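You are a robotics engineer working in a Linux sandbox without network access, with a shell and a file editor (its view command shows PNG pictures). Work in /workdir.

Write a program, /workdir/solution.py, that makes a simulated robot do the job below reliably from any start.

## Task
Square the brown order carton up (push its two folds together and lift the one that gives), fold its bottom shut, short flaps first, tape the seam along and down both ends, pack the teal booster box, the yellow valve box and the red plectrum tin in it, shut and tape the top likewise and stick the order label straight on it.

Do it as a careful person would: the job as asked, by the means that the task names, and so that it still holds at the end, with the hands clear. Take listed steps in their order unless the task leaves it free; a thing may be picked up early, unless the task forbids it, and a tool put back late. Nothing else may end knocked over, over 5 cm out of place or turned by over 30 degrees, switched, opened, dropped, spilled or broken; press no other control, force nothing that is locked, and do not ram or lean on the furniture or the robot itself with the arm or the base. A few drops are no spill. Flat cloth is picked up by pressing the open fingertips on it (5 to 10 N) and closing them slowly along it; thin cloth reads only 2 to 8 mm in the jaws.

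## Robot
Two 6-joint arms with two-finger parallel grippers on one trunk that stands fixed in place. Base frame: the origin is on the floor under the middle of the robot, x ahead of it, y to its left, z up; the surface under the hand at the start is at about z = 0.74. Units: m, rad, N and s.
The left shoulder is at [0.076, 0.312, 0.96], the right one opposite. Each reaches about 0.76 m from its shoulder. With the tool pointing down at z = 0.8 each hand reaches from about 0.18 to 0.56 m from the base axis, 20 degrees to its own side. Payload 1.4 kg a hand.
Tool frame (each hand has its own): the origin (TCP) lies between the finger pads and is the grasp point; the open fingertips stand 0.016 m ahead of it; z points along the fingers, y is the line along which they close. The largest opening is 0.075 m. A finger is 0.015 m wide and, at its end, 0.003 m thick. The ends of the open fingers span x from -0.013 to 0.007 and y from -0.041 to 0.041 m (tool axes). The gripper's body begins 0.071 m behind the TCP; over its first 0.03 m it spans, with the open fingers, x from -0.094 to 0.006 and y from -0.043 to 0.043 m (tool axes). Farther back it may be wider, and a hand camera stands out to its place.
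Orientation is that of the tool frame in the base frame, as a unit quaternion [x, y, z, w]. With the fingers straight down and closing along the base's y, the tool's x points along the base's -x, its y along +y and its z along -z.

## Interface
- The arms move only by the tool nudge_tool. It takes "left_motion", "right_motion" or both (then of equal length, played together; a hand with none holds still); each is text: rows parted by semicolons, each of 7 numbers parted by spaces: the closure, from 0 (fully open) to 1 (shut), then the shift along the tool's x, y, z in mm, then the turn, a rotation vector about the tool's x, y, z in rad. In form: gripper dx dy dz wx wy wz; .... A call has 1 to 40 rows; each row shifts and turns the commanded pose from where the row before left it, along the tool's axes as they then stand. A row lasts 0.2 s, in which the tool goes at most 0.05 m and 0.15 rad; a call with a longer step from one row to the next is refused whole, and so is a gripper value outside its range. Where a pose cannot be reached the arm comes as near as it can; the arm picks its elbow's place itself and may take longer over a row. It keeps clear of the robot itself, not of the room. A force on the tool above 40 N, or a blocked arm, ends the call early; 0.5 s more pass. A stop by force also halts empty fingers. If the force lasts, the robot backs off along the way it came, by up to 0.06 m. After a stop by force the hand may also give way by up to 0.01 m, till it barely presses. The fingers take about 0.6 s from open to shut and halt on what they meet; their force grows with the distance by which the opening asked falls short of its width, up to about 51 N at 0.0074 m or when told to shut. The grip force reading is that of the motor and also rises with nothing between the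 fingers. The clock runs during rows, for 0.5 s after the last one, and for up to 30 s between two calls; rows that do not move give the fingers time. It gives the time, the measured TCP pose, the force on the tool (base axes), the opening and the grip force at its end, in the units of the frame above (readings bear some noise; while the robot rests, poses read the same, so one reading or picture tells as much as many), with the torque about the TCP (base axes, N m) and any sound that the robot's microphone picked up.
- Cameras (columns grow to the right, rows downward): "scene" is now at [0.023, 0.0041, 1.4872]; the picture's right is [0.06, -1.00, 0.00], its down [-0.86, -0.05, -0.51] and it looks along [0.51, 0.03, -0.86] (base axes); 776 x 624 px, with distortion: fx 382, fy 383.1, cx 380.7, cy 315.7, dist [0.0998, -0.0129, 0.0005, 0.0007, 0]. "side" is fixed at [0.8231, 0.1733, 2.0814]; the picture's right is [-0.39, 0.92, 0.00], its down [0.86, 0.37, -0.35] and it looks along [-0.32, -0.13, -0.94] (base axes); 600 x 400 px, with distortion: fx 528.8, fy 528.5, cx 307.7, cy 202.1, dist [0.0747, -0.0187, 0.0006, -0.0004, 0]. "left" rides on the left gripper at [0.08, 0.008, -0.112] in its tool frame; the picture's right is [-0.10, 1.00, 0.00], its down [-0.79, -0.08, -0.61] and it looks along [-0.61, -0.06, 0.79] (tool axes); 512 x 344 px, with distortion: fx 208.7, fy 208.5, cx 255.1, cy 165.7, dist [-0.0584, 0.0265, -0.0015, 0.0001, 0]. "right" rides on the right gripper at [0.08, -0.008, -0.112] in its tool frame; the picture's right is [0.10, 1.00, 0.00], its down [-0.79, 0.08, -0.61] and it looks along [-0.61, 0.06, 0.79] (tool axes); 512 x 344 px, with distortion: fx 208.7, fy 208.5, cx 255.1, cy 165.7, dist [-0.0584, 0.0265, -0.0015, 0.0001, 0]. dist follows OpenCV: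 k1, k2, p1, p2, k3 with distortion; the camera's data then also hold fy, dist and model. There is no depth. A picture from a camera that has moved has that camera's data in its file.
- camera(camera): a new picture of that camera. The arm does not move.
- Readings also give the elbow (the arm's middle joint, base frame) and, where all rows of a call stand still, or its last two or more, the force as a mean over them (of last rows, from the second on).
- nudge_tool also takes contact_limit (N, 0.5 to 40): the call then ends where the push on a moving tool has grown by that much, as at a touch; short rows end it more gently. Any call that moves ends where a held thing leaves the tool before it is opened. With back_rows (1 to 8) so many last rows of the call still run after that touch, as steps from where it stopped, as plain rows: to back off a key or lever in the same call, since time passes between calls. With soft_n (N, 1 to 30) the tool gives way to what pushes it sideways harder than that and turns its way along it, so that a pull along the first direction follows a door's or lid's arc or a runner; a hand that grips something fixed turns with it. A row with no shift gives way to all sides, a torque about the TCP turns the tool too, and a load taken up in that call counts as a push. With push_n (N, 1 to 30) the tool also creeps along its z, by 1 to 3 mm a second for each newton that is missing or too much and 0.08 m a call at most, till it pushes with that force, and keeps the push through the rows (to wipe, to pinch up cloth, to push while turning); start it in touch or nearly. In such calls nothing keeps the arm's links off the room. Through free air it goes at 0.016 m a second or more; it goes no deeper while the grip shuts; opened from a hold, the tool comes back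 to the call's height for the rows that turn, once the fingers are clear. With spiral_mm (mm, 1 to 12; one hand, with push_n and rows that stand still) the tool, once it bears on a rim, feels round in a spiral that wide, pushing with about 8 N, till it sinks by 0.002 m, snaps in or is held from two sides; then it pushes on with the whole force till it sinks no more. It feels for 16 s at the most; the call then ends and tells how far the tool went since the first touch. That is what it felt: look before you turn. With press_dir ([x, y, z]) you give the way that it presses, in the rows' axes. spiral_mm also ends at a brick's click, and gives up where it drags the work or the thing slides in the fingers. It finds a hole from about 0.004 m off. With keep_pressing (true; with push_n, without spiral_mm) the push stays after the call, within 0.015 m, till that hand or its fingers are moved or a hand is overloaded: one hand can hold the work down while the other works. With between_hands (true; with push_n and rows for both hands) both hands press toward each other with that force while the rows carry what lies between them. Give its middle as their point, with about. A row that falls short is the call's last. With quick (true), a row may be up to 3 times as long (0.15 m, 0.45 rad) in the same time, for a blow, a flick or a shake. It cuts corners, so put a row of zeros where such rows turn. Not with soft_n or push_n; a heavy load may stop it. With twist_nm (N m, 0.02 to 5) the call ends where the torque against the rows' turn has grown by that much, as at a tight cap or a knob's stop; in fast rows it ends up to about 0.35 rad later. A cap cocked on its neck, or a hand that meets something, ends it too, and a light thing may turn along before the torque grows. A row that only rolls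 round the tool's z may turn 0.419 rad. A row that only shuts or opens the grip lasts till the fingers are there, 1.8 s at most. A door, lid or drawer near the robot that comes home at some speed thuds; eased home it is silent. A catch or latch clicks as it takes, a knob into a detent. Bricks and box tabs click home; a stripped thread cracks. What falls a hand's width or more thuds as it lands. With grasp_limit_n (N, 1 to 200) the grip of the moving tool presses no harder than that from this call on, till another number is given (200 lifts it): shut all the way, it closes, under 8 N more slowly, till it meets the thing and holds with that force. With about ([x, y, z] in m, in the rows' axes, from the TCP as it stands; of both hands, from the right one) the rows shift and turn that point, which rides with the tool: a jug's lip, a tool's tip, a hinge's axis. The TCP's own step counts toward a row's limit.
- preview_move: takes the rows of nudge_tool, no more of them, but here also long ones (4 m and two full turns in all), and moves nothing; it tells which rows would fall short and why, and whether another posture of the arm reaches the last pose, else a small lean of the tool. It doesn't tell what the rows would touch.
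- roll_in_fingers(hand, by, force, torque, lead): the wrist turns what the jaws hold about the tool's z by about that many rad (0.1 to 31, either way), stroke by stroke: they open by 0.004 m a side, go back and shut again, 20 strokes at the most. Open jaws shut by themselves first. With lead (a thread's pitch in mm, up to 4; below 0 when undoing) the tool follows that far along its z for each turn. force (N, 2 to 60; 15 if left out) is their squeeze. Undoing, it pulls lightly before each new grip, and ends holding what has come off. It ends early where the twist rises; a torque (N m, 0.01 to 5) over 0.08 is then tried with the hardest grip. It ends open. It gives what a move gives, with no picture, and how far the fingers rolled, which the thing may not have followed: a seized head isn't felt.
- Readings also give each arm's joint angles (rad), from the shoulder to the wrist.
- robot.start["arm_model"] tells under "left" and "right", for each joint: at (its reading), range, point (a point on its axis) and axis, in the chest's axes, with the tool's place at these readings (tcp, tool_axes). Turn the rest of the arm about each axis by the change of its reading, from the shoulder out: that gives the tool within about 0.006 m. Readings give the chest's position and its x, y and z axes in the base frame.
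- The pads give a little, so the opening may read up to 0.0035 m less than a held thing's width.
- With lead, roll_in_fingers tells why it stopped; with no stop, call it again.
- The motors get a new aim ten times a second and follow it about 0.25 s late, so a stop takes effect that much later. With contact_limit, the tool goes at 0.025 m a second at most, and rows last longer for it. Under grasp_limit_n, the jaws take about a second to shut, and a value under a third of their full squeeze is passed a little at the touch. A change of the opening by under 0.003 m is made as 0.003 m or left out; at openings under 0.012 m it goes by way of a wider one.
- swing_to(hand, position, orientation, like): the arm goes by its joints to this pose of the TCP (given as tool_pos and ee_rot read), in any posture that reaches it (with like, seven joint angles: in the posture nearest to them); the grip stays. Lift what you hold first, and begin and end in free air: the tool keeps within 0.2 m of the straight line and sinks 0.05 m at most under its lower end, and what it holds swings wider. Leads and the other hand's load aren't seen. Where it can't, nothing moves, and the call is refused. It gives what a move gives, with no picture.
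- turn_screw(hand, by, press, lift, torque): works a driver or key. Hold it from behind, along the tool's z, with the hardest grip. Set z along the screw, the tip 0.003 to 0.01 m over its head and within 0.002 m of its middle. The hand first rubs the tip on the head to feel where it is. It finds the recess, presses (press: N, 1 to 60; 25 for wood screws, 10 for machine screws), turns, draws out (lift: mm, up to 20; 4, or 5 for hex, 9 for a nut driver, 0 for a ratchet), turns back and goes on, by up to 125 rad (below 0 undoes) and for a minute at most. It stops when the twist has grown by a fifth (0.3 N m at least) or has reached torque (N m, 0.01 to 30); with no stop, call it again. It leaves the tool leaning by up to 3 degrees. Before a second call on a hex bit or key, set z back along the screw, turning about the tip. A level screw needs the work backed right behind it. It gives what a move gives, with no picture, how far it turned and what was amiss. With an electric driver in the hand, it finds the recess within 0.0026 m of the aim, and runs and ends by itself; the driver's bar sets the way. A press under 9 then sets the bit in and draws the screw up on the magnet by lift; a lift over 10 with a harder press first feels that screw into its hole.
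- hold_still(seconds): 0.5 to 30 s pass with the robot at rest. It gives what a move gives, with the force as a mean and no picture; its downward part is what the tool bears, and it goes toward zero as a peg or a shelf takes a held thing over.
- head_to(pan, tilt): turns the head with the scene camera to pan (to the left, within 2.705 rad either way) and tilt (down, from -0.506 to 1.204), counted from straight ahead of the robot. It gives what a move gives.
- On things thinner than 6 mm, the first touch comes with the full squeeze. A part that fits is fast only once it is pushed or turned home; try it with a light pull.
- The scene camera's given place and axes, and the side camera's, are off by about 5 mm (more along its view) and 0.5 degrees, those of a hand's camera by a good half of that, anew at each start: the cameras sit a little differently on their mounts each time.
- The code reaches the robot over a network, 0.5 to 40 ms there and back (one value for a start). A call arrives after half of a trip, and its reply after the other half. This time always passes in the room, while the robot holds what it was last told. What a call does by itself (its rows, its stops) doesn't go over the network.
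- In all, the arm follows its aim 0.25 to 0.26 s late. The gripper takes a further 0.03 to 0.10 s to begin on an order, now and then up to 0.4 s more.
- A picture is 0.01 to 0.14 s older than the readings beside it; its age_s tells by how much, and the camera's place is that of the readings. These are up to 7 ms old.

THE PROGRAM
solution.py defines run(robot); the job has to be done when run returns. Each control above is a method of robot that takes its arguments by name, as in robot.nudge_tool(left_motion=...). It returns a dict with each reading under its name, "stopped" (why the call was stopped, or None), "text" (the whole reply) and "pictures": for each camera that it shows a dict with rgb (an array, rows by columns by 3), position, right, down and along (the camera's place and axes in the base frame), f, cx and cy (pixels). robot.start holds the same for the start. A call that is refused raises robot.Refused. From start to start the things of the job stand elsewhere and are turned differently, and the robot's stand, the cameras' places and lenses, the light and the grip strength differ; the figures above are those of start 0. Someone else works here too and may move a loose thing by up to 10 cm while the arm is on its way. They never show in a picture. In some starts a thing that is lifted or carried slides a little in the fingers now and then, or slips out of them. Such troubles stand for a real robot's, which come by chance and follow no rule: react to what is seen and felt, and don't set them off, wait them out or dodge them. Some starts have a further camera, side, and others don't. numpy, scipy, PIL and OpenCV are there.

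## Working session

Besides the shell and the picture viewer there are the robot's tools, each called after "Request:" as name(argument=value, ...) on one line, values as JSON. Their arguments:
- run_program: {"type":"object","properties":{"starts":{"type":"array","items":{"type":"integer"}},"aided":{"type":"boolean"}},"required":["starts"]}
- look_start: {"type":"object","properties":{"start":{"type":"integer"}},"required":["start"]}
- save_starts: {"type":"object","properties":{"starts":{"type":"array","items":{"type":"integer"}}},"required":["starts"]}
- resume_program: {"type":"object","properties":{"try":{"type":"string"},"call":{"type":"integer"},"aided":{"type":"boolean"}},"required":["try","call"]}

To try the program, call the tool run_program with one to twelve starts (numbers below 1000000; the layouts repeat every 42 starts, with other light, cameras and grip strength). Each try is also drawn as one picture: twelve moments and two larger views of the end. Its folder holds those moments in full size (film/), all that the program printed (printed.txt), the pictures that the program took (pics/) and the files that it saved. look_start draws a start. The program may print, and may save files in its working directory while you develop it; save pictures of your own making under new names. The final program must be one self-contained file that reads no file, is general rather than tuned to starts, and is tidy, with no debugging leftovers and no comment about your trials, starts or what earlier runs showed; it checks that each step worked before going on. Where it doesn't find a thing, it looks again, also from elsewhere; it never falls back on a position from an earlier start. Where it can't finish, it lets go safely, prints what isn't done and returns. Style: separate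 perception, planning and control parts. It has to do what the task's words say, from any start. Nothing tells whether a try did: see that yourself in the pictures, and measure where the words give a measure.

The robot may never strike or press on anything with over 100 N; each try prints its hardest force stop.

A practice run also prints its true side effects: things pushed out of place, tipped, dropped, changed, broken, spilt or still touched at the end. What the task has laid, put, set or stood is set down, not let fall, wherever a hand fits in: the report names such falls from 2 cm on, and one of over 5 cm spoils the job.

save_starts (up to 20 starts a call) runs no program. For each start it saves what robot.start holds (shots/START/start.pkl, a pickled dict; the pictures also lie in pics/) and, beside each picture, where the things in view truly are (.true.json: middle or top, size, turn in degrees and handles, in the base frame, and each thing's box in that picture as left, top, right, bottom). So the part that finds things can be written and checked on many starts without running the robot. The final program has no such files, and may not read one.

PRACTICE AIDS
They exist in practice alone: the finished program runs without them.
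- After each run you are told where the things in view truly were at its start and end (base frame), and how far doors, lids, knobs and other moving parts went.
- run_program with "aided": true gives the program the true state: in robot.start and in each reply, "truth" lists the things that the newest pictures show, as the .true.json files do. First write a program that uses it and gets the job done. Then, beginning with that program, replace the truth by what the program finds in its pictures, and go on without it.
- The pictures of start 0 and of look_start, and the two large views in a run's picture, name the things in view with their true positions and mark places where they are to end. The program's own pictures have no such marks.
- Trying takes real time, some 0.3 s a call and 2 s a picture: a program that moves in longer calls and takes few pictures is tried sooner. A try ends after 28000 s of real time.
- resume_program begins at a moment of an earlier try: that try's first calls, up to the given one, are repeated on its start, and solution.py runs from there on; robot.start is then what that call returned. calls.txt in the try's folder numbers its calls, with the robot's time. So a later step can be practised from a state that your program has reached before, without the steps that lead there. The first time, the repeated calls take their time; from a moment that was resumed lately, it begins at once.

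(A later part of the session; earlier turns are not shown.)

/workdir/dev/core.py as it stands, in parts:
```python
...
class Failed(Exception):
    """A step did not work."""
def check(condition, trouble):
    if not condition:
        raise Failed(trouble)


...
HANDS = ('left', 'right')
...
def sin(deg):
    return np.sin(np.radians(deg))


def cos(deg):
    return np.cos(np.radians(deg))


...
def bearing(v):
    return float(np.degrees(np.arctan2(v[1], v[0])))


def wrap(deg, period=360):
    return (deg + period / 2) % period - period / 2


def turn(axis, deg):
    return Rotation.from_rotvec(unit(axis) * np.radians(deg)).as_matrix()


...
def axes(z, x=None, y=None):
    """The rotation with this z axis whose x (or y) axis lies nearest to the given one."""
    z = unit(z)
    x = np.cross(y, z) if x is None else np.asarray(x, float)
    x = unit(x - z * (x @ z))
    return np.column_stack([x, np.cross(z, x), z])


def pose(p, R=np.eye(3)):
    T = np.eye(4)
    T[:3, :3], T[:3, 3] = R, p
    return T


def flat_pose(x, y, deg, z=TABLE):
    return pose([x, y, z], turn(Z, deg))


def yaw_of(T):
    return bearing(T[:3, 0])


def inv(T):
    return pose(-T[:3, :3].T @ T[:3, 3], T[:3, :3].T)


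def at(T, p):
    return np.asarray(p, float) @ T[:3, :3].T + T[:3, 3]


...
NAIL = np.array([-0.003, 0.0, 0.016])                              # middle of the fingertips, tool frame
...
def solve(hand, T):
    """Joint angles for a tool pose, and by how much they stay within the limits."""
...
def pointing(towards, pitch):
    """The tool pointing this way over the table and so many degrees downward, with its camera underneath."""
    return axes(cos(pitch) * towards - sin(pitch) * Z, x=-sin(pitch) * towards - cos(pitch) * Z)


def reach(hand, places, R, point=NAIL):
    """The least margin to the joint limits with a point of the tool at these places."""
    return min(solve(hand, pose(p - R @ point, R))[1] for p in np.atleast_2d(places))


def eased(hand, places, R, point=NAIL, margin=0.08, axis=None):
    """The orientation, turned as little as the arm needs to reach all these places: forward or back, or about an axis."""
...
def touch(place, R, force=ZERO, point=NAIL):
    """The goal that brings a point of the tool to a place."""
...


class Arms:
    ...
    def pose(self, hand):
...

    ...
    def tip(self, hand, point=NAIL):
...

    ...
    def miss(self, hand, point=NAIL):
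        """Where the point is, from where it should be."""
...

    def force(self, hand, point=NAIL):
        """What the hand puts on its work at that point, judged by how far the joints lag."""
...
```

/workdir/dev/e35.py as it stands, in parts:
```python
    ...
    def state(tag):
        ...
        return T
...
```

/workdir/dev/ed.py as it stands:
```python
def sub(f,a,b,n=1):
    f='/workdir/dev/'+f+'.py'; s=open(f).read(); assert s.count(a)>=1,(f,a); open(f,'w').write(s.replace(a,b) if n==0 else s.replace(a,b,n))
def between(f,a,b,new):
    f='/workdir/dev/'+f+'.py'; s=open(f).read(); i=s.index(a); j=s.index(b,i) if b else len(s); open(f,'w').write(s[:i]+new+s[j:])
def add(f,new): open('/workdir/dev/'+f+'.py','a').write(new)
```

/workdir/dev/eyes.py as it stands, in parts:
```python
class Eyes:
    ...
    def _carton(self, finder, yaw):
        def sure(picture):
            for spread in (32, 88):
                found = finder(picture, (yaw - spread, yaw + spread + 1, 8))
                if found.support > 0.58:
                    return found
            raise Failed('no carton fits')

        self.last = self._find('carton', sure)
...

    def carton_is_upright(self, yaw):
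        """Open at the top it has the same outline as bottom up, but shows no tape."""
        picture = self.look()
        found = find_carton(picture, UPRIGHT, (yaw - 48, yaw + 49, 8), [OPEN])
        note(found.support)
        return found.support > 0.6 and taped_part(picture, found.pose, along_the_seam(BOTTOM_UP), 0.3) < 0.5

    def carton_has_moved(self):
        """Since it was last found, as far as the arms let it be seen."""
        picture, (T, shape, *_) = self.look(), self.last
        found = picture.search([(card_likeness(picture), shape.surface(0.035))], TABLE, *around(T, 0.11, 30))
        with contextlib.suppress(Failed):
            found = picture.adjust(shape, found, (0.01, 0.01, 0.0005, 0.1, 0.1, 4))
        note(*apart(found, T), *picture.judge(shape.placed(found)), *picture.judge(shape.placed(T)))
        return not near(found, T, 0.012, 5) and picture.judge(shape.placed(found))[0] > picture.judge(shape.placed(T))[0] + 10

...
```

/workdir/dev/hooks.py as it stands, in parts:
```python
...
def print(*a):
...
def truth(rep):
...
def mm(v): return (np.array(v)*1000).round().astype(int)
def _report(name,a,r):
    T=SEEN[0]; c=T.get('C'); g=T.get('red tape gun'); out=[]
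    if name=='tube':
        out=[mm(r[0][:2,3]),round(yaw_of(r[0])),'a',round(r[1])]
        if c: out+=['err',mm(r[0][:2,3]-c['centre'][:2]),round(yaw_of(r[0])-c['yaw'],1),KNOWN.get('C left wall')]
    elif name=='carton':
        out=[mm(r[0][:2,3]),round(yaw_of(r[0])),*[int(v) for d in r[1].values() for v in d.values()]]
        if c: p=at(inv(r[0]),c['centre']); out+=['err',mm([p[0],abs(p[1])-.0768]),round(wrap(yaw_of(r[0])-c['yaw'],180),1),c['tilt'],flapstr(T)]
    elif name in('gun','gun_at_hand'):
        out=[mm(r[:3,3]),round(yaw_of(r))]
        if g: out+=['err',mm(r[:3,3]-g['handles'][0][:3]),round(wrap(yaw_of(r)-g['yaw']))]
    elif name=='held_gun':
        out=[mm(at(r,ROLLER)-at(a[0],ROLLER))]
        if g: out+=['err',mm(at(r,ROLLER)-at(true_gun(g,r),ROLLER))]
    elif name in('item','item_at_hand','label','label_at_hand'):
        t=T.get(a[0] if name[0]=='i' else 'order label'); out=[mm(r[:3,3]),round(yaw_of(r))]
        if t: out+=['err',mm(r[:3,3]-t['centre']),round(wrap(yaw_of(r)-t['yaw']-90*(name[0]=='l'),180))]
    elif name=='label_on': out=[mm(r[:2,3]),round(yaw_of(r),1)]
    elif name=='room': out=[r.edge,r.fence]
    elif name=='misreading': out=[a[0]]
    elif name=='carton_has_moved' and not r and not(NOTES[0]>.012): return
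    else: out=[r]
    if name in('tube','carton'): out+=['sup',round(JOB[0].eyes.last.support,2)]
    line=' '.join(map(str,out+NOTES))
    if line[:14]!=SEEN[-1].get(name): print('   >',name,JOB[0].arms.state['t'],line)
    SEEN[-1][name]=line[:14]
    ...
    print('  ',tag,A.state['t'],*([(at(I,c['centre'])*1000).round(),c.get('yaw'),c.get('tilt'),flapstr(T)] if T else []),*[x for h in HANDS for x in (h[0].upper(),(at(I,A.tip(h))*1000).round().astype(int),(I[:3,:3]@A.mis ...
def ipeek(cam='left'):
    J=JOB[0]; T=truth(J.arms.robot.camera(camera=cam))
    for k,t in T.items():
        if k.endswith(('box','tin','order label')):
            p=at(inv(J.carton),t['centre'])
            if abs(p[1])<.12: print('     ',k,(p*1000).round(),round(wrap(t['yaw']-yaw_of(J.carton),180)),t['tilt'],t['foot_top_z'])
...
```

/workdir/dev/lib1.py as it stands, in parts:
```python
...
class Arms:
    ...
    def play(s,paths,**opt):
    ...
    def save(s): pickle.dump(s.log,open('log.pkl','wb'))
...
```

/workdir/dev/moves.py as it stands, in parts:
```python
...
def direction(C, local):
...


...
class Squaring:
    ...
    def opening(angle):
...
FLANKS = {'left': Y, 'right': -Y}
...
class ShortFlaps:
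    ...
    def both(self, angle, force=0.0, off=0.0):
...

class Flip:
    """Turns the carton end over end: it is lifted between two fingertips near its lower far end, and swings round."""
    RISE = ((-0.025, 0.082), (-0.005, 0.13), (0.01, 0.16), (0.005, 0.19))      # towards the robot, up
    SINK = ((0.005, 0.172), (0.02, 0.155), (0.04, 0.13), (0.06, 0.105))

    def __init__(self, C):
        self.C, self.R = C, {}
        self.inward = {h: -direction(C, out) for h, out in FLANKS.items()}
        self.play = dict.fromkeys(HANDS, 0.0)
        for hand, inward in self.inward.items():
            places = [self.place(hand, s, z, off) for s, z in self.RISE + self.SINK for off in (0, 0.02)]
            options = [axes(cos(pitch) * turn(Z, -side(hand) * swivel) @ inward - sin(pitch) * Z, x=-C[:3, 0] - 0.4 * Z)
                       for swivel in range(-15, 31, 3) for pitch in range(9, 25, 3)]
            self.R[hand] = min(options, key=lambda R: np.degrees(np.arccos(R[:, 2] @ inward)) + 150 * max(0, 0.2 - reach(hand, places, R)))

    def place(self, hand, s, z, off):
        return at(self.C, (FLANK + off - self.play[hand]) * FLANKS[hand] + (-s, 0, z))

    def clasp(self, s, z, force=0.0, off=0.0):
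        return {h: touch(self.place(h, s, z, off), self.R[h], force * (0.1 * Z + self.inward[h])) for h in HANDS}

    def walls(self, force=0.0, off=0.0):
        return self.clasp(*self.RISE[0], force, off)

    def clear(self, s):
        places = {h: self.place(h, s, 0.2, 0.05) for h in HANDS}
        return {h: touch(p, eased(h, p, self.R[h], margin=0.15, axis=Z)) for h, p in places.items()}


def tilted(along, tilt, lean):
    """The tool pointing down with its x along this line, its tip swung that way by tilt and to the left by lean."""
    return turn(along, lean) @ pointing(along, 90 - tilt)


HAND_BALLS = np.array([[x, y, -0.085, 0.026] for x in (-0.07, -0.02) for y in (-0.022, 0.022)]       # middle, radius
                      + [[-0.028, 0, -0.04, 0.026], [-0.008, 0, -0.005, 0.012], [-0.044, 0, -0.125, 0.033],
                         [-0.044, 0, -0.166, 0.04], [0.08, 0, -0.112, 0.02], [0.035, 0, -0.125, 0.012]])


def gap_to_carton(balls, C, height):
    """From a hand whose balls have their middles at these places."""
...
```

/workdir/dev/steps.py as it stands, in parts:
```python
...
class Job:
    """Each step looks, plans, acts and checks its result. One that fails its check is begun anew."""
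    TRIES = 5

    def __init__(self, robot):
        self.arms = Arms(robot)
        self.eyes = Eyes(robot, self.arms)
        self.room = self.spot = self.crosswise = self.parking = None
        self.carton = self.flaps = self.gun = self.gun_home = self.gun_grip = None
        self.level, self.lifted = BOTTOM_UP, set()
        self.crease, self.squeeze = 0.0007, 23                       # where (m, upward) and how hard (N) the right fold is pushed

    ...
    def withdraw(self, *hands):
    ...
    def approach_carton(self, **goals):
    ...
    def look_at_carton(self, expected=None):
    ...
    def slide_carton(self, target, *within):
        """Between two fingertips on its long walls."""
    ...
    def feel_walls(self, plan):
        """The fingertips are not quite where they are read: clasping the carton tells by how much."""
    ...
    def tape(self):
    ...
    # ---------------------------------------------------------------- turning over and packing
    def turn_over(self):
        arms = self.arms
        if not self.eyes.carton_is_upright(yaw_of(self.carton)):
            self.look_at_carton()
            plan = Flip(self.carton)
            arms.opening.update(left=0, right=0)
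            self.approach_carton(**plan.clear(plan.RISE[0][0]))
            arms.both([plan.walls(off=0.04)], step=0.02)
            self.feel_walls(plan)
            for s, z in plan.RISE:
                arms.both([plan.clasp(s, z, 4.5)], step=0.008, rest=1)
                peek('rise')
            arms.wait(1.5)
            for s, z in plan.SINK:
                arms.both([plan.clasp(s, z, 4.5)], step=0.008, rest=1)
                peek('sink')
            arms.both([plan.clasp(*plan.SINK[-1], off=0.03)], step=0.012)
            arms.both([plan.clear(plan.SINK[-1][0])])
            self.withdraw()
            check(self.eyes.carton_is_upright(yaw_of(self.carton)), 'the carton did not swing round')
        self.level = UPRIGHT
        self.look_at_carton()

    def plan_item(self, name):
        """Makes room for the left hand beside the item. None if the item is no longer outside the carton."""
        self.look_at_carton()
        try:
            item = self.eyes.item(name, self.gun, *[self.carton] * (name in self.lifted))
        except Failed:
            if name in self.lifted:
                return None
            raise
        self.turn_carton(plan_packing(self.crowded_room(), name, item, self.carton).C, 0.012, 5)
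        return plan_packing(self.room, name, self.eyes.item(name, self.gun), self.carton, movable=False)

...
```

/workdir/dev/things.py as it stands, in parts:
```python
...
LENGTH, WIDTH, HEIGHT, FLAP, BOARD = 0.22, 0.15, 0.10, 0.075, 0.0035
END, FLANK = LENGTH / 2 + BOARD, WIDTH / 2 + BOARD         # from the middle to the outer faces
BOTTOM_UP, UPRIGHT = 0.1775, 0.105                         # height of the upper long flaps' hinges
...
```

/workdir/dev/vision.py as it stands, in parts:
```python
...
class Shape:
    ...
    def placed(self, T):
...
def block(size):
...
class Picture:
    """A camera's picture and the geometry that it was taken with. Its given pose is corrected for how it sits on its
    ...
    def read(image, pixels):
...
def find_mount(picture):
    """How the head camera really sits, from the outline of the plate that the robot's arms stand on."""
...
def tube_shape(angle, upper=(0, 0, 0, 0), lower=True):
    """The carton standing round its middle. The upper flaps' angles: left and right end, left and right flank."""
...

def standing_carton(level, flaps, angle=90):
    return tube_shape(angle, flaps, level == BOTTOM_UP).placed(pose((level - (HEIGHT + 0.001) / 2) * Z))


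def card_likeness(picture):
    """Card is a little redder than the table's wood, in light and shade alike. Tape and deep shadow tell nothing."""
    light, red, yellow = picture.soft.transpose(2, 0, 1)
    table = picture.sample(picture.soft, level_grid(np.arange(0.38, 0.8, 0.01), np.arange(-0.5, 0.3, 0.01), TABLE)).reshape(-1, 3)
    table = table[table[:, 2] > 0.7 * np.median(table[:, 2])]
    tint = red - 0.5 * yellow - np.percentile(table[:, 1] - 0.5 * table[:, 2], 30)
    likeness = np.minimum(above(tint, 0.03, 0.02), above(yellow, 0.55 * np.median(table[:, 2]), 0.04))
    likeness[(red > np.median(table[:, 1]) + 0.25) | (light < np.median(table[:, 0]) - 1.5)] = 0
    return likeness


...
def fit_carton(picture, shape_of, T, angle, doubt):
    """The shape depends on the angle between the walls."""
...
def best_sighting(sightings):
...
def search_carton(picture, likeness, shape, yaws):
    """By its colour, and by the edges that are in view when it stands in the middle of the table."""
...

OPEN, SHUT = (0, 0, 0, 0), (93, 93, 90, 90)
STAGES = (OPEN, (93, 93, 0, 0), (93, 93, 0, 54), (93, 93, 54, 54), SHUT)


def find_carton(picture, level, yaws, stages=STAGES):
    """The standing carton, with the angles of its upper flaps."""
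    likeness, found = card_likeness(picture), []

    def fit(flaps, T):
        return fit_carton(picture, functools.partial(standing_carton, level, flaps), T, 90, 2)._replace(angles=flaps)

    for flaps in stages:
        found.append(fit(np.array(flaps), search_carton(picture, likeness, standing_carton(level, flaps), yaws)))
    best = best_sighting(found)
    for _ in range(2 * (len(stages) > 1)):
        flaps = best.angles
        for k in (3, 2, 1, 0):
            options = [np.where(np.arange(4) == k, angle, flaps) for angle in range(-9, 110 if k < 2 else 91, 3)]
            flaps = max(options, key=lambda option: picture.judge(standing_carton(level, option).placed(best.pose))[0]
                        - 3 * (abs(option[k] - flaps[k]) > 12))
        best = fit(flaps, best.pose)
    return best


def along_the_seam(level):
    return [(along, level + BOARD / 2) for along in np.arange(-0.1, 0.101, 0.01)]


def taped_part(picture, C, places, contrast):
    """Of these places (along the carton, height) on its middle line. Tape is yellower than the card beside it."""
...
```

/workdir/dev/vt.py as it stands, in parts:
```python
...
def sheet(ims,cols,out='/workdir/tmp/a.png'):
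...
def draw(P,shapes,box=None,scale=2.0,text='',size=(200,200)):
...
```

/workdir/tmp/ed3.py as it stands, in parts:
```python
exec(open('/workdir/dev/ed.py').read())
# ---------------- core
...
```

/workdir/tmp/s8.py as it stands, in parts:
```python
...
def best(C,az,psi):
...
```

```bash
cd /workdir; python3 - <<'E'
exec(open('/workdir/dev/ed.py').read())
sub('steps','self.crease, self.squeeze = 0.0007, 23  ','self.crease, self.squeeze = -0.0005, 23 ')
sub('steps','TRIES = 5','TRIES = 6')
sub('vision','''def card_likeness(picture):''','''def carton_on_end(way):
    """Half turned over, with its shut bottom towards the robot (1) or away from it (-1)."""
    return standing_carton(BOTTOM_UP, SHUT).placed(pose(END * Z, turn(Y, -90 * way)) @ pose(-BOTTOM_UP / 2 * Z))


def card_likeness(picture):''')
sub('vision','''def along_the_seam(level):''','''def find_carton_on_end(picture, yaws):
    """With the way that it faces. Towards the robot, the bottom shows its tape."""
    shape = carton_on_end(1)
    found = fit_carton(picture, lambda _: shape, search_carton(picture, card_likeness(picture), shape, yaws), 90, 1)
    taped = taped_part(picture, found.pose, [(along - BOTTOM_UP / 2, 2 * END) for along in (0.01, 0.02, 0.03)], 0.15) > 0.5
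    return found._replace(angles=1) if taped else fit_carton(picture, lambda _: carton_on_end(-1), found.pose, -1, 1e-6)


def along_the_seam(level):''')
between('eyes','    def carton_is_upright(self, yaw):','    def carton_has_moved(self):','''    def overturning_carton(self, yaw):
        """Its pose, and the quarter turns that it has made: 0, 2, or 1 or -1 on its end. Open at the top it has the
        same outline as bottom up, but shows no tape."""
        def finder(picture, yaws):
            level, on_end = find_carton(picture, UPRIGHT, yaws, [OPEN]), find_carton_on_end(picture, yaws)
            note(level.evidence, level.support, on_end.evidence, on_end.support)
            if taped_part(picture, level.pose, along_the_seam(BOTTOM_UP), 0.25) > 0.6:
                return find_carton(picture, BOTTOM_UP, yaws, [SHUT])._replace(angles=0)
            return best_sighting([level._replace(angles=2), on_end])

        found = self._carton(finder, yaw)
        return found.pose, round(found.angles)

''')
between('moves','class Flip:','def tilted(','''class Flip:
    """Turns the carton end over end: it is lifted between two fingertips beside its centre of gravity, swings round,
    and is drawn down over its lowest edge. The right hand rolls along, so that the friction at its tip helps.
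    A stage tells how far the tips are towards the robot, their height, and that roll."""
    WHOLE = ((-0.032, 0.083, 0), (-0.005, 0.13, 25), (0.01, 0.16, 60), (-0.005, 0.198, 90), (-0.03, 0.198, 115),
             (-0.03, 0.172, 115), (0.0, 0.168, 115), (0.02, 0.153, 115), (0.04, 0.132, 115), (0.058, 0.105, 115))
    HALF = ((0.003, 0.108, 0), (0.02, 0.135, 25), (0.02, 0.165, 60), (-0.03, 0.165, 90),
            (-0.03, 0.14, 90), (-0.01, 0.12, 90), (0.01, 0.098, 90))

    def __init__(self, C, quarters):
        self.C = C
        self.stages = np.array(self.HALF) * (quarters, 1, max(quarters, 0)) if quarters else np.array(self.WHOLE)
        self.middle = np.array([0.03 * quarters, 0.12, 0])
        self.inward = {h: -direction(C, out) for h, out in FLANKS.items()}
        self.play = dict.fromkeys(HANDS, 0.0)
        self.pointing = {h: self._best_pointing(h) for h in HANDS}

    def _best_pointing(self, hand):
        def cost(z):
            margin = min(reach(hand, [self.place(hand, s, up, off) for off in (0, 0.02)], self._axes(hand, z, roll))
                         for s, up, roll in self.stages[::3])
            return np.degrees(np.arccos(z @ self.inward[hand])) + 150 * max(0, 0.2 - margin)

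        return min((cos(pitch) * turn(Z, swivel) @ self.inward[hand] - sin(pitch) * Z
                    for swivel in range(-30, 31, 3) for pitch in range(9, 25, 3)), key=cost)

    def _axes(self, hand, z, roll):
        down = 5 + roll if hand == 'right' else 22
        return axes(z, x=-cos(down) * self.C[:3, 0] - sin(down) * Z)

    def place(self, hand, s, z, off):
        return at(self.C, (FLANK + off - self.play[hand]) * FLANKS[hand] + (-s, 0, z))

    def clasp(self, s, z, roll, force=0.0, off=0.0):
        """A hand that stands at a slant meets the wall with the corner of its tip."""
        goals = {}
        for hand, inward in self.inward.items():
            corner = NAIL + np.clip(0.05 * self._axes(hand, self.pointing[hand], 0)[:, 0] @ inward, -0.007, 0.007) * X * (hand == 'left')
            R = self._axes(hand, self.pointing[hand], roll)
            goals[hand] = touch(self.place(hand, s, z, off), R, force * (0.1 * Z + inward), corner)
        return goals

    def walls(self, force=0.0, off=0.0):
        return self.clasp(*self.middle, force, off)

    def clear(self, s):
        places = {h: self.place(h, s, 0.2, 0.05) for h in HANDS}
        return {h: touch(p, eased(h, p, self._axes(h, self.pointing[h], 0), margin=0.15, axis=Z)) for h, p in places.items()}


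''')
between('steps','    def turn_over(self):','    def plan_item(self, name):','''    def turn_over(self):
        arms = self.arms
        self.carton, quarters = self.eyes.overturning_carton(yaw_of(self.carton))
        if quarters != 2:
            plan = Flip(self.carton, quarters)
            arms.opening.update(left=0, right=0)
            self.approach_carton(**plan.clear(plan.middle[0]))
            arms.both([plan.walls(off=0.04)], step=0.02)
            self.feel_walls(plan)
            arms.both([plan.walls(off=0.008), plan.clasp(*plan.stages[0], off=0.008)], step=0.01)
            for stage in plan.stages:
                arms.both([plan.clasp(*stage, 4.5)], step=0.008, rest=1)
                flpeek(stage, plan)
            arms.both([plan.clasp(*plan.stages[-1], off=0.025)], step=0.012)
            arms.both([plan.clear(0)])
            self.withdraw()
            self.carton, quarters = self.eyes.overturning_carton(yaw_of(self.carton))
            check(quarters == 2, 'the carton did not swing right round')
        self.level = UPRIGHT
        self.look_at_carton()

''')
sub('hooks',"def ipeek(","""def flpeek(tag,plan):
    A=JOB[0].arms; T={}; I=inv(plan.C)
    if any(p in TAG[0] for p in PEEK): T=truth(A.robot.camera(camera='scene'))
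    c=T.get('C'); o=[]
    if c:
        p=at(I,c['centre'])-at(I,A.tip('right')); o=['ang',round(np.degrees(np.arctan2(-p[0],p[2]))%360),'r',round(1000*np.hypot(p[0],p[2])),c['yaw'],c['tilt']]
    print('  ',mm(tag[:2]),A.state['t'],*o,*[x for h in HANDS for x in (h[0].upper(),mm(I[:3,:3]@A.miss(h)),(I[:3,:3]@A.force(h)).round().astype(int))])
def ipeek(""")
sub('hooks',"    elif name=='label_on'","    elif name=='overturning_carton': out=[mm(r[0][:2,3]),round(yaw_of(r[0])),r[1],JOB[0].eyes.last.support]\n    elif name=='label_on'")
E
cat > tmp/f2.py <<'E'
exec(open('/workdir/dev/vt.py').read())
exec(''.join(open('/workdir/dev/%s.py'%f).read() for f in ['eyes','plan','moves']))
import os
def note(*a): print('    ',*[np.round(x,2) for x in a])
def pics(run):
    d='/workdir/runs/'+run
    ts=[float(c.split()[1]) for c in open(d+'/calls.txt') if c[0].isdigit() and c.split()[3]=='camera']
    fs=sorted([f for f in glob.glob(d+'/pics/*.png') if not os.path.basename(f).startswith('000_')],key=lambda f:int(os.path.basename(f).split('_')[0]))
    return [(t,f) for t,f in zip(ts,fs) if 'scene' in f]
def load(f):
    j=json.load(open(f[:-3]+'json')); j['rgb']=cv2.imread(f)[...,::-1].copy(); return j
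class E(Eyes):
    def __init__(s,shot,mount): s.p=Picture(shot,mount)
    def _views(s,cover): yield s.p
for run,t,yaw in (('082_start1',652,-36),('082_start1',696,-36),('082_start11',576.6,-36),('082_start11',617.6,-36),('082_start11',657,-36),('082_start0',526.5,-31),('082_start0',565.7,-31)):
    P=pics(run); m=find_mount(Picture(load(P[0][1]))); f=[f for tt,f in P if tt>=t][0]
    t0=time.time(); e=E(load(f),m)
    try: C,q=e.overturning_carton(yaw); print(run,t,C[:2,3],yaw_of(C),q,e.last.support,time.time()-t0)
    except Failed as x: print(run,t,x)
for C in (flat_pose(.414,0,-31),flat_pose(.42,-.1,-36),flat_pose(.36,-.01,-36),flat_pose(.48,-.035,-36)):
  for q in (0,1,-1):
    t0=time.time(); P=Flip(C,q); print(q,[(round(bearing(inv(C)[:3,:3]@z)),round(np.degrees(np.arcsin(z[2]))),round(min(solve(h,P.clasp(*s)[h].T)[1] for s in P.stages),2)) for h,z in P.pointing.items()],round(time.time()-t0,1))
E
python3 tmp/f2.py
```

```text
     [0.41 0.43]
     18.05 0.51 -2.03 0.39
     [0.51 0.54]
     [0.41 0.43]
     18.05 0.51 -2.03 0.39
     [0.51 0.54]
082_start1 652 the carton is not to be seen
     [0.53 0.53]
     -9.02 0.34 31.72 0.61
     [-0.01  0.01]
082_start1 696 [ 0.378 -0.01 ] -23.503508424103398 1 0.6098890815500138 0.45968055725097656
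     [-0.02 -0.01]
     28.69 0.59 -4.97 0.36
     [0.46 0.5 ]
082_start11 576.6 [ 0.41  -0.026] -37.422505719265835 0 0.6697778055195631 0.669562578201294
     [0.43 0.44]
     32.04 0.61 4.08 0.43
     [0.46 0.49]
082_start11 617.6 [ 0.389 -0.01 ] -35.70163854541602 0 0.6816303753604132 0.8020601272583008
     [-0.05 -0.02]
     60.68 0.79 14.04 0.51
     [-0.    0.18]
082_start11 657 [0.35  0.018] -29.57768199249463 2 0.7925114768052123 0.7572927474975586
     [0.   0.01]
     21.85 0.53 -11.99 0.31
     [0.52 0.52]
082_start0 526.5 [0.414 0.   ] -31.40449647585723 0 0.6167549198631569 0.749783992767334
     [-0.03 -0.03]
     61.86 0.77 3.11 0.42
     [-0.03  0.09]
082_start0 565.7 [0.373 0.029] -26.24846865937345 2 0.7741001851261212 0.5958149433135986
0 [(-66, -15, np.float64(0.23)), (111, -15, np.float64(0.27))] 0.3
1 [(-66, -15, np.float64(0.23)), (96, -15, np.float64(0.26))] 0.2
-1 [(-69, -15, np.float64(0.23)), (99, -12, np.float64(0.24))] 0.2
0 [(-63, -12, np.float64(0.22)), (114, -15, np.float64(0.23))] 0.3
1 [(-63, -12, np.float64(0.24)), (102, -9, np.float64(0.21))] 0.3
-1 [(-66, -15, np.float64(0.22)), (99, -9, np.float64(0.26))] 0.2
0 [(-66, -15, np.float64(0.23)), (120, -24, np.float64(0.18))] 0.2
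1 [(-69, -15, np.float64(0.23)), (117, -18, np.float64(0.26))] 0.2
-1 [(-69, -18, np.float64(0.28)), (111, -15, np.float64(0.25))] 0.2
0 [(-60, -9, np.float64(0.01)), (99, -15, np.float64(0.26))] 0.2
1 [(-60, -9, np.float64(0.05)), (96, -12, np.float64(0.25))] 0.2
-1 [(-60, -9, np.float64(0.1)), (93, -12, np.float64(0.25))] 0.2
```

```bash
cd /workdir; sed -n 107,146p dev/vision.py; sed -n 20,35p dev/vt.py | cut -c1-220; cat >> dev/vt.py <<'E'
import os
def pics(run,cam='scene'):
    d='/workdir/runs/'+run
    ts=[float(c.split()[1]) for c in open(d+'/calls.txt') if c[0].isdigit() and c.split()[3]=='camera']
    fs=sorted([f for f in glob.glob(d+'/pics/*.png') if not os.path.basename(f).startswith('000_')],key=lambda f:int(os.path.basename(f).split('_')[0]))
    return [(t,f) for t,f in zip(ts,fs) if cam in f]
def load(f):
    j=json.load(open(f[:-3]+'json')); j['rgb']=cv2.imread(f)[...,::-1].copy(); return j
def picture_at(run,t):
    P=pics(run); return Picture(load([f for tt,f in P if tt>=t][0]),find_mount(Picture(load(P[0][1]))))
E
cat > tmp/f3.py <<'E'
exec(open('/workdir/dev/vt.py').read())
def note(*a): pass
ims=[]
for run,t,yaw in (('082_start1',652,-36),('082_start11',576.6,-36),('082_start0',526.5,-31),('082_start4',557,-31)):
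    P=picture_at(run,t); f=find_carton(P,BOTTOM_UP,(yaw-32,yaw+33,8),[SHUT]); print(f.evidence,f.support)
    ims.append(draw(P,[f.shape.placed(f.pose)]))
sheet(ims,4)
E
python3 tmp/f3.py
```

```text
    def spots(self, shape):
        """Places every few pixels along the visible edges: the number of each one's edge, and how far along that it is."""
        ends = self.project(shape.lines)
        counts = np.clip(np.round(np.linalg.norm(ends[:, 1] - ends[:, 0], axis=1) / 4), 1, 150).astype(int)
        index, part = np.repeat(np.arange(len(counts)), counts), np.concatenate([(np.arange(n) + 0.5) / n for n in counts])
        points = along_lines(shape, index, part)
        seen = (self.sample(self.free, points) > 0.5) & ~shape.hides(points, self.camera[:3, 3])
        return index[seen], part[seen]

    def edges_across(self, shape, index, part, offsets, likeness=None):
        """For each such place its pixel and normal, and how clear an edge the picture has at each offset from it.
        With a likeness, only edges count at which that changes too."""
        pixels = self.project(along_lines(shape, index, part))
        along = self.project(along_lines(shape, index, part + 0.01)) - pixels
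        along /= np.linalg.norm(along, axis=1, keepdims=True) + 1e-9
        normal = along[:, ::-1] * (1, -1)

        def across(image, shift):
            strip = pixels[:, None] + (offsets[:, None] + shift) * normal[:, None]
            return sum(self.read(image, strip + k * along[:, None]) for k in (-2.5, -1.25, 0, 1.25, 2.5)) / 5

        before, after = across(self.sharp, -1), across(self.sharp, 1)
        step = np.linalg.norm(after - before, axis=2)
        plain = step * (np.exp(before[..., 0]) + np.exp(after[..., 0]))
        peak = (plain > np.roll(plain, 1, axis=1)) & (plain >= np.roll(plain, -1, axis=1))
        peak[:, [0, -1]] = False
        border = 1 if likeness is None else abs(across(likeness, 2) - across(likeness, -2)) / 2
        return pixels, normal, peak * border * step ** 2 / (step ** 2 + 0.07 ** 2)

    def judge(self, shape):
        """How well the picture bears out the visible edges: summed over their length, and as a mean from 0 to 1.
        Edges that fall together count once."""
        index, part = self.spots(shape)
        if not len(index):
            return 0.0, 0.0
        offsets = np.arange(-2.5, 2.6, FINE)
        pixels, _, clear = self.edges_across(shape, index, part, offsets)
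        support, weight = (clear * np.exp(-offsets ** 2 / 3)).max(1), 1 / np.exp(-cdist(pixels, pixels, 'sqeuclidean') / 8).sum(1)
        return weight @ (support - 0.4), np.average(support, weights=weight)

    px=[P.project(along_lines(s,*P.spots(s))) for s in shapes]
    if box is None:
        c=(px[0].min(0)+px[0].max(0))/2; c=np.clip(c,np.array(size)/2,np.array(P.rgb.shape[1::-1])-np.array(size)/2); box=(int(c[0]-size[0]/2),int(c[1]-size[1]/2),int(c[0]-size[0]/2)+size[0],int(c[1]-size[1]/2)+size[1])
    im=cv2.resize(P.rgb[box[1]:box[3],box[0]:box[2]].astype(np.uint8),None,fx=scale,fy=scale,interpolation=cv2.INTER_CUBIC)
    for p,col in zip(px,((0,255,0),(255,0,255),(0,200,255))):
        for u,v in (p-box[:2]+.5)*scale-.5: cv2.circle(im,(int(round(u)),int(round(v))),1,col,-1) if scale>2.5 else im.__setitem__((slice(max(0,int(round(v))),max(0,int(round(v))+2)),slice(max(0,int(round(u))),max(0,int(
    cv2.putText(im,text,(4,14),0,.45,(255,255,0),1); return im
from PIL import Image
def runpic(p):
    f=glob.glob('/workdir/runs/'+p)[0]; d=json.load(open(f.replace('.png','.json'))); d['rgb']=np.array(Image.open(f).convert('RGB')); return d
def toolof(sh,hand):
    C=Picture(sh).camera; s=1 if hand=='left' else -1
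    M=pose([.08,.008*s,-.112],np.column_stack([[-.10*s,1,0],[-.79,-.08*s,-.61],[-.61,-.06*s,.79]])); M[:3,:3]=Rotation.from_matrix(M[:3,:3]).as_matrix()
    return C@inv(M)
NOTES=[]
def note(*a): NOTES.append(a)
26.516369983170115 0.5726461718727074
39.07674020428821 0.6697778055195631
34.192452698497895 0.6167549198631569
13.5182225000522 0.49226065884005166
```

View /workdir/tmp/a.png

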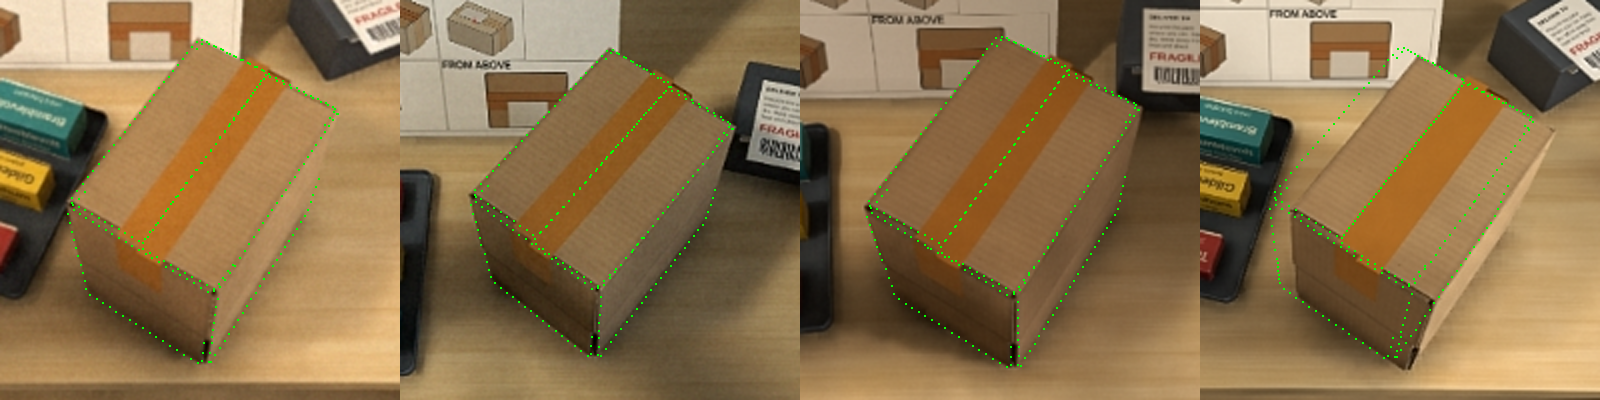

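```bash
cd /workdir; python3 - <<'E'
exec(open('/workdir/dev/ed.py').read())
between('vision','def standing_carton(','def card_likeness','''OPEN, SHUT = (0, 0, 0, 0), (93, 93, 90, 90)
STAGES = (OPEN, (93, 93, 0, 0), (93, 93, 0, 54), (93, 93, 54, 54), SHUT)
ON_END = block((BOTTOM_UP, 2 * FLANK - 0.001, 2 * END - 0.001)).placed(pose(END * Z))


def standing_carton(level, flaps, angle=90):
    """Taped shut, it is a plain block."""
    if tuple(flaps) == SHUT:
        return block((2 * END - 0.001, 2 * FLANK - 0.001, level)).placed(pose(level / 2 * Z))
    return tube_shape(angle, flaps, level == BOTTOM_UP).placed(pose((level - (HEIGHT + 0.001) / 2) * Z))


''')
sub('vision','''OPEN, SHUT = (0, 0, 0, 0), (93, 93, 90, 90)
STAGES = (OPEN, (93, 93, 0, 0), (93, 93, 0, 54), (93, 93, 54, 54), SHUT)


def find_carton(''','def find_carton(')
sub('vision',"    for _ in range(2 * (len(stages) > 1)):","    for _ in range(2 * (len(stages) > 1 and tuple(best.angles) != SHUT)):")
between('vision','def find_carton_on_end(','def along_the_seam','''def find_carton_on_end(picture, yaws):
    """Half turned over, with its taped bottom towards the robot (1) or away from it (-1)."""
    found = fit_carton(picture, lambda _: ON_END, search_carton(picture, card_likeness(picture), ON_END, yaws), 90, 1)
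    taped = taped_part(picture, found.pose, [(along - BOTTOM_UP / 2, 2 * END) for along in (0.01, 0.02, 0.03)], 0.15) > 0.5
    return found._replace(angles=1 if taped else -1)


''')
sub('eyes','''            level, on_end = find_carton(picture, UPRIGHT, yaws, [OPEN]), find_carton_on_end(picture, yaws)
            note(level.evidence, level.support, on_end.evidence, on_end.support)
            if taped_part(picture, level.pose, along_the_seam(BOTTOM_UP), 0.25) > 0.6:
                return find_carton(picture, BOTTOM_UP, yaws, [SHUT])._replace(angles=0)
            return best_sighting([level._replace(angles=2), on_end])
''','''            shut = find_carton(picture, BOTTOM_UP, yaws, [SHUT])
            taped = taped_part(picture, shut.pose, along_the_seam(BOTTOM_UP), 0.25) > 0.6
            level = shut._replace(angles=0) if taped else find_carton(picture, UPRIGHT, yaws, [OPEN])._replace(angles=2)
            on_end = find_carton_on_end(picture, yaws)
            note(level.evidence, level.support, on_end.evidence, on_end.support)
            return best_sighting([level, on_end])
''')
between('moves','        self.pointing = {h: self._best_pointing','    def place(self, hand, s, z, off):','''        self.corner = {h: NAIL + np.clip(0.05 * self._axes(h, *self.stages[0])[:, 0] @ self.inward[h], -0.007, 0.007) * X for h in HANDS}

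    def _axes(self, hand, s, z, roll):
        down, inward = 5 + roll * ROLLING if hand == 'right' else 22, self.inward[hand]
        if hand == 'right' and not ROLLING:
            inward = turn(Z, 20) @ inward
        R = axes(cos(14) * inward - sin(14) * Z, x=-cos(down) * self.C[:3, 0] - sin(down) * Z)
        return eased(hand, [self.place(hand, s, z, off) for off in (0, 0.02)], R, margin=0.15, axis=Z)

''')
between('moves','''        """A hand that stands at a slant meets''','    def walls(self, force=0.0, off=0.0):\n        return self.clasp(*self.middle','''        """A hand that stands at a slant meets the wall with the corner of its tip."""
        return {h: touch(self.place(h, s, z, off), self._axes(h, s, z, roll), force * (0.1 * Z + self.inward[h]), self.corner[h])
                for h in HANDS}

''')
sub('moves',"return {h: touch(p, eased(h, p, self._axes(h, self.pointing[h], 0), margin=0.15, axis=Z)) for h, p in places.items()}","return {h: touch(p, eased(h, p, self._axes(h, s, 0.2, 0), margin=0.15, axis=Z)) for h, p in places.items()}")
sub('moves','class Flip:','ROLLING = 1\n\n\nclass Flip:')
E
sed -i "s/^def note.*/def note(*a): print('    ',*[np.round(x,2) for x in a])/" tmp/f2.py
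python3 - <<'E'
s=open('/workdir/tmp/f2.py').read()
s=s[:s.index('for C in (flat')]+'''for C in (flat_pose(.414,0,-31),flat_pose(.42,-.1,-36),flat_pose(.36,-.01,-36),flat_pose(.48,-.035,-36)):
  for q in (0,1):
    P=Flip(C,q); print(q,[[round(wrap(bearing(inv(C)[:3,:3]@P.clasp(*s)[h].T[:3,2])-90,180)) for s in P.stages] for h in HANDS],P.corner['right'],P.corner['left'])
'''
s=s.replace("('082_start0',565.7,-31)","('082_start0',565.7,-31),('082_start4',557,-31)")
open('/workdir/tmp/f2.py','w').write(s)
E
python3 tmp/f2.py | grep -v "^     \["; python3 tmp/f3.py
```

```text
     27.84 0.62 1.78 0.41
082_start1 652 [ 0.422 -0.046] -32.26562479216914 0 0.6153626883095384 0.604957103729248
     -9.02 0.34 28.88 0.62
082_start1 696 [ 0.375 -0.009] -24.06126097066948 1 0.6233141271427408 0.8846445083618164
     40.32 0.73 -4.01 0.37
082_start11 576.6 [ 0.413 -0.027] -37.3660855976137 0 0.7270789251163811 0.5872018337249756
     41.44 0.73 0.47 0.4
082_start11 617.6 [ 0.392 -0.01 ] -35.43708900136403 0 0.7342023567413152 0.6001815795898438
     60.68 0.79 13.38 0.51
082_start11 657 [0.35  0.018] -29.57768199249463 2 0.7925114768052123 0.8348469734191895
     34.28 0.66 1.33 0.41
082_start0 526.5 [0.416 0.   ] -31.20348746140176 0 0.658390775858755 0.6340599060058594
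     61.86 0.77 -2.04 0.38
082_start0 565.7 [0.373 0.029] -26.24846865937345 2 0.7741001851261212 0.8701887130737305
     41.38 0.74 9.71 0.48
082_start4 557 [ 0.421 -0.102] -34.50471920821088 0 0.7350483086250241 0.5837604999542236
0 [[22, 20, 22, 22, 24, 24, 22, 22, 20, 20], [2, 0, 0, 0, 0, 0, 0, 4, 12, 18]] [-0.006  0.     0.016] [0.004 0.    0.016]
1 [[20, 20, 22, 24, 22, 20, 20], [2, 0, 0, 0, 0, 0, 6]] [-0.006  0.     0.016] [0.004 0.    0.016]
0 [[26, 22, 22, 24, 26, 26, 22, 20, 18, 16], [0, 0, 0, 0, 0, 0, 4, 12, 18, 22]] [-0.004  0.     0.016] [0.004 0.    0.016]
1 [[22, 20, 20, 26, 26, 22, 20], [0, 0, 0, 0, 0, 0, 6]] [-0.004  0.     0.016] [0.004 0.    0.016]
0 [[20, 20, 22, 24, 22, 22, 22, 22, 20, 20], [14, 12, 18, 10, 10, 16, 24, 30, 36, -34]] [-0.01   0.     0.016] [0.004 0.    0.016]
1 [[20, 20, 22, 22, 20, 20, 20], [16, 18, 18, 12, 16, 22, 26]] [-0.01   0.     0.016] [0.004 0.    0.016]
0 [[36, 34, 32, 34, 38, 36, 34, 32, 30, 28], [0, 0, 0, 0, 0, 0, 0, 0, 0, 8]] [-0.004  0.     0.016] [0.004 0.    0.016]
1 [[32, 32, 32, 36, 36, 34, 32], [0, 0, 0, 0, 0, 0, 0]] [-0.004  0.     0.016] [0.004 0.    0.016]
27.844827493737967 0.6153626883095384
40.32304626818617 0.7270789251163811
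34.27580170021123 0.658390775858755
41.38370863528096 0.7350483086250241
```

```bash
cd /workdir; python3 - <<'E'
exec(open('/workdir/dev/ed.py').read())
sub('eyes','''            for spread in (32, 88):
                found = finder(picture, (yaw - spread, yaw + spread + 1, 8))
                if found.support > 0.58:
                    return found
            raise Failed('no carton fits')
''','''            found = finder(picture, (yaw - 32, yaw + 33, 8))
            if found.support < 0.62:
                found = best_sighting([found, finder(picture, (yaw - 88, yaw + 89, 8))])
            check(found.support > 0.55, 'no carton fits')
            return found
''')
sub('steps','''        if quarters != 2:
            plan = Flip(''','''        if quarters == 0:
            self.slide_carton(self.spot, 0.035, 10)
        if quarters != 2:
            plan = Flip(''')
E
sed -n '/^7:/,/^11:/p;/^13:/,$p' runs/082_start4/detail.txt | cut -c1-150 | grep -v "^   [0-9]" | head -90; python3 - <<'E'
from PIL import Image
import glob
a=[Image.open(sorted(glob.glob('/workdir/runs/082_start%d/pics/*_scene.png'%s),key=lambda f:int(f.split('/')[-1].split('_')[0]))[-1]).crop((230,170,560,430)).resize((495,390)) for s in (0,4,11)]
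W=Image.new('RGB',(1485,390)); [W.paste(x,(495*i,0)) for i,x in enumerate(a)]; W.save('/workdir/tmp/a.png')
E
```

```text
7:packing the teal booster box 598.9 real 1421
   > item 598.9 [588 112 765] 75 err [5 0 0] -1 0.757
   packing [ 0.38 -0.05] -30.0 0 (np.int64(-1), np.int64(3), np.int64(15)) 2.2128
   turned 623.9 [0.347, -0.125, 0.792] 149.0 90 fb=90 lb=90 lw=88 rb=90 miss [ 1 -3 -2] [-2 -1  5] F [0 1 2] [ 1  0 -2]
   > carton 631.1 [381 -56] -31 3 0 3 0 err [ 6 -1] 0.5 90  sup 0.83
   packing [ 0.381 -0.056] -30.5285 4 (np.int64(-1), np.int64(6), np.int64(15)) 1.9738
   > item_at_hand 643.3 [584 116 767] 76 err [1 4 2] 0 0.753
   teal booster box width 0.0578 tilt 4 (np.int64(-1), np.int64(6), np.int64(15)) [-0.    -0.003  0.005]
   > carton_has_moved 654.8 False 0.015 9.857 11.775 0.541 46.692 0.854
   down 659.6 [0.347, -0.125, 0.792] 149.0 90 bb=90 fb=90 lb=90 lw=88 rb=90 miss [ 1 -3  3] [-2 -2  6] F [ 0  1 -2] [ 1 -1 -3]
   > item_is_inside 662.4 True 0.667
      teal booster box [-21.  32.  28.] 1 3 [0.744, 0.791]
      order label [391. -73.  75.] -24 0 [0.814, 0.816]
8:packing the yellow valve box 669.0 real 1550
   > carton 669.0 [382 -55] -30 3 0 3 0 err [ 6 -1] -0.1 90  sup 0.86
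   > item 669.0 [503 132 764] 76 err [0 0 0] 0 0.897
   packing [ 0.382 -0.055] -30.0905 0 (np.int64(-1), np.int64(6), np.int64(0)) 0.4996
   packing [ 0.382 -0.055] -30.1398 0 (np.int64(-1), np.int64(6), np.int64(0)) 0.4964
   > item_at_hand 686.2 [502 131 767] 76 err [-1 -1  3] 0 0.957
   yellow valve box width 0.0374 tilt 0 (np.int64(-1), np.int64(6), np.int64(0)) [-0.001 -0.003  0.003]
   down 702.1 [0.349, -0.124, 0.792] 150.0 90 bb=90 fb=90 lb=90 lw=88 rb=90 miss [-1 -2  8] [-3 -2  8] F [-1  1 -2] [ 1 -1 -4]
   > item_is_inside 704.9 True 0.819
      teal booster box [-20.  25.  28.] 0 3 [0.744, 0.791]
      yellow valve box [-49. -49.  27.] 4 0 [0.747, 0.787]
      order label [391. -77.  75.] -25 0 [0.814, 0.816]
9:packing the red plectrum tin 711.3 real 1625
   > carton 711.3 [379 -60] -31 3 0 3 0 err [ 7 -1] -0.5 90  sup 0.84
   > item 711.3 [423 152 755] -105 err [-1 -1  0] -1 0.797
   packing [ 0.38 -0.11] -20.0 25 (np.int64(-1), np.int64(24), np.int64(0)) 0.8365
   > carton_has_moved 724.3 False 0.023 2.201 1.809 0.482 10.747 0.854
   turned 730.7 [0.363, -0.182, 0.793] 160.0 90 fb=90 lb=90 lw=88 rb=90 miss [1 2 1] [-3 -2  8] F [ 0  0 -1] [ 1 -1 -4]
  ! reach left -0.249 [1.077 1.088 0.244 1.402 1.91  0.657] t 731.9
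  ! reach left -0.156 [1.034 1.069 0.244 1.37  1.906 0.65 ] t 733.1
   > carton 739.1 [ 387 -110] -20 0 3 0 0 err [ 2 -1] -0.5 90 fb=90 sup 0.78
   > item 739.1 [423 153 755] -105 err [-1  0  0] -1 0.807
   packing [ 0.387 -0.11 ] -20.4621 25 (np.int64(-1), np.int64(24), np.int64(0)) 0.1065
   > item_at_hand 750.5 [423 160 751] -105 err [-1  7 -4] -1 0.55
   red plectrum tin width 0.0511 tilt 25 (np.int64(-1), np.int64(24), np.int64(0)) [0.    0.002 0.003]
   down 766.0 [0.363, -0.182, 0.792] 160.0 90 bb=90 fb=90 lb=90 lw=88 miss [ 2 -2 10] [-3 -2  8] F [ 1 -1 -4] [ 1 -1 -4]
   > item_is_inside 768.9 True 0.826
      teal booster box [-25.  33.  27.] 4 3 [0.744, 0.791]
      yellow valve box [-52. -47.  27.] 5 0 [0.747, 0.787]
      red plectrum tin [ 56. -37.  18.] 0 0 [0.747, 0.769]
      order label [348. -92.  75.] -35 0 [0.814, 0.816]
10:folding the short flaps of the top 776.3 real 1733
   > carton 776.3 [ 382 -113] -20 3 0 0 0 err [ 7 -1] -0.1 90 fb=90 sup 0.8
  ! reach left -0.271 [1.076 1.091 0.244 1.399 1.909 0.656] t 776.3
   > carton_has_moved 785.5 False 0.016 8.448 6.736 0.708 9.646 0.842
  ! reach left -0.223 [1.076 1.113 0.244 1.377 1.909 0.656] t 785.5
  ! reach left -0.016 [1.076 1.127 0.454 1.153 1.909 0.656] t 787.7
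  ! reach left -0.016 [1.076 1.127 0.454 1.153 1.909 0.656] t 789.0
   turned 796.9 [0.327, -0.093, 0.793] 85.0 90 fb=90 lb=90 lw=88 rb=90 miss [ 3 -3  1] [-3 -2  8] F [-1  2  1] [ 2 -1 -4]
   > carton 804.0 [403 -95] -95 0 0 0 0 err [ 5 -1] -0.4 90 lb=90 lw=88 sup 0.81
   left 818.1 [0.327, -0.09, 0.792] 85.0 90 bb=90 fb=90 lb=90 lt=4 lw=88 rt=72 miss [ 2 -4  7] [0 1 1] F [ 0  0 -6] [ 0  1 -1]
   right 825.8 [0.327, -0.091, 0.792] 85.0 90 bb=90 fb=90 lb=90 lt=79 lw=88 rt=35 miss [2 2 4] [-3  5  0] F [ 0 -2 -2] [ 1 -1 -5]
   started 829.8 [0.327, -0.091, 0.792] 85.0 90 bb=90 fb=90 lb=90 lt=39 lw=88 rt=35 miss [-1 -1  6] [-1  2  1] F [ 0  0 -2] [ 0  0 -1]
   deep 833.0 [0.327, -0.091, 0.792] 85.0 90 bb=90 fb=90 lb=90 lt=147 lw=88 rt=129 miss [3 0 9] [-2 -2 -2] F [ 1  4 -8] [-1 -4 -4]
   > carton 850.4 [402 -95] -95 81 99 0 0 err [ 3 -2] -0.5 90 lb=90 lt=91 lw=88 sup 0.83
   turned 868.1 [0.387, -0.151, 0.792] 144.0 90 bb=90 fb=90 lb=90 lt=91 lw=88 rt=77 miss [1 0 4] [-2 -2  1] F [ 1 -2 -3] [ 0  0 -1]
  ! reach left -0.156 [0.975 1.073 0.244 1.327 1.742 0.303] t 869.4
  ! reach left -0.085 [0.932 1.022 0.315 1.296 1.739 0.299] t 870.5
   > carton 876.4 [427 -86] -36 72 93 3 0 err [ 5 -1] 0.4 90  sup 0.87
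11:folding the long flaps of the top 876.4 real 1877
13:putting the tape gun back 1092.4 real 2287
   > gun_at_hand 1101.9 [ 434 -587  770] 39 err [1 0 1] 0 0.912
   width 0.0218
   > gun 1117.5 [ 406 -508  769] 0 err [-1  4  0] -1 1.0
14:sticking the label on 1117.5 real 2313
   plan [ 0.432 -0.081] -34.6785 -1 -12 1.3828
   > label_at_hand 1132.1 [ 680 -319  815] 35 err [-1 -1  0] 0 0.774
   pinch 1137.0 [0.392, -0.146, 0.792] 145.0 90 bb=90 bt=90 fb=90 ft=90 lb=90 lt=91 lw=88 miss [-5  0  2] [3 1 5] F [ 1  0 -2] [-1  0 -1]
   width 0.0
   > label_is_gone 1142.7 False 0.779
   RETRY 1142.7 the hand missed the label
   > label 1151.9 [ 686 -318  815] 37 err [-1  0  0] 0 0.771
   plan [ 0.432 -0.081] -34.6737 -1 -12 1.6005
   > label_at_hand 1164.6 [ 687 -318  815] 37 err [0 0 0] 0 0.75
   pinch 1169.5 [0.392, -0.146, 0.792] 145.0 90 bb=90 bt=90 fb=90 ft=90 lb=90 lt=91 lw=88 miss [0 1 0] [ 7 -2 12] F [ 1  0 -2] [ 3  0 -3]
   width 0.0
   > label_is_gone 1175.2 True -0.969
      teal booster box [-20.  36.  27.] 5 3 [0.743, 0.791]
      yellow valve box [-50. -44.  27.] 4 0 [0.747, 0.787]
      red plectrum tin [ 59. -35.  18.] -1 0 [0.747, 0.769]
      order label [ 13. -26. 185.] 88 42 [0.885, 0.964]
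      teal booster box [-20.  36.  27.] 5 3 [0.743, 0.791]
      yellow valve box [-50. -44.  27.] 4 0 [0.747, 0.787]
      red plectrum tin [ 59. -35.  18.] -1 0 [0.747, 0.769]
      order label [ 13. -26. 185.] 88 42 [0.886, 0.964]
  ! reach right -0.238 [1.122 0.935 0.996 1.774 2.51  0.651] t 1198.5
  PV 1198.5 right hand would fall short: row 1 (row 1: the arm would meet the other arm; short by 0.023 m and 0.052 rad; no clear posture reac
```

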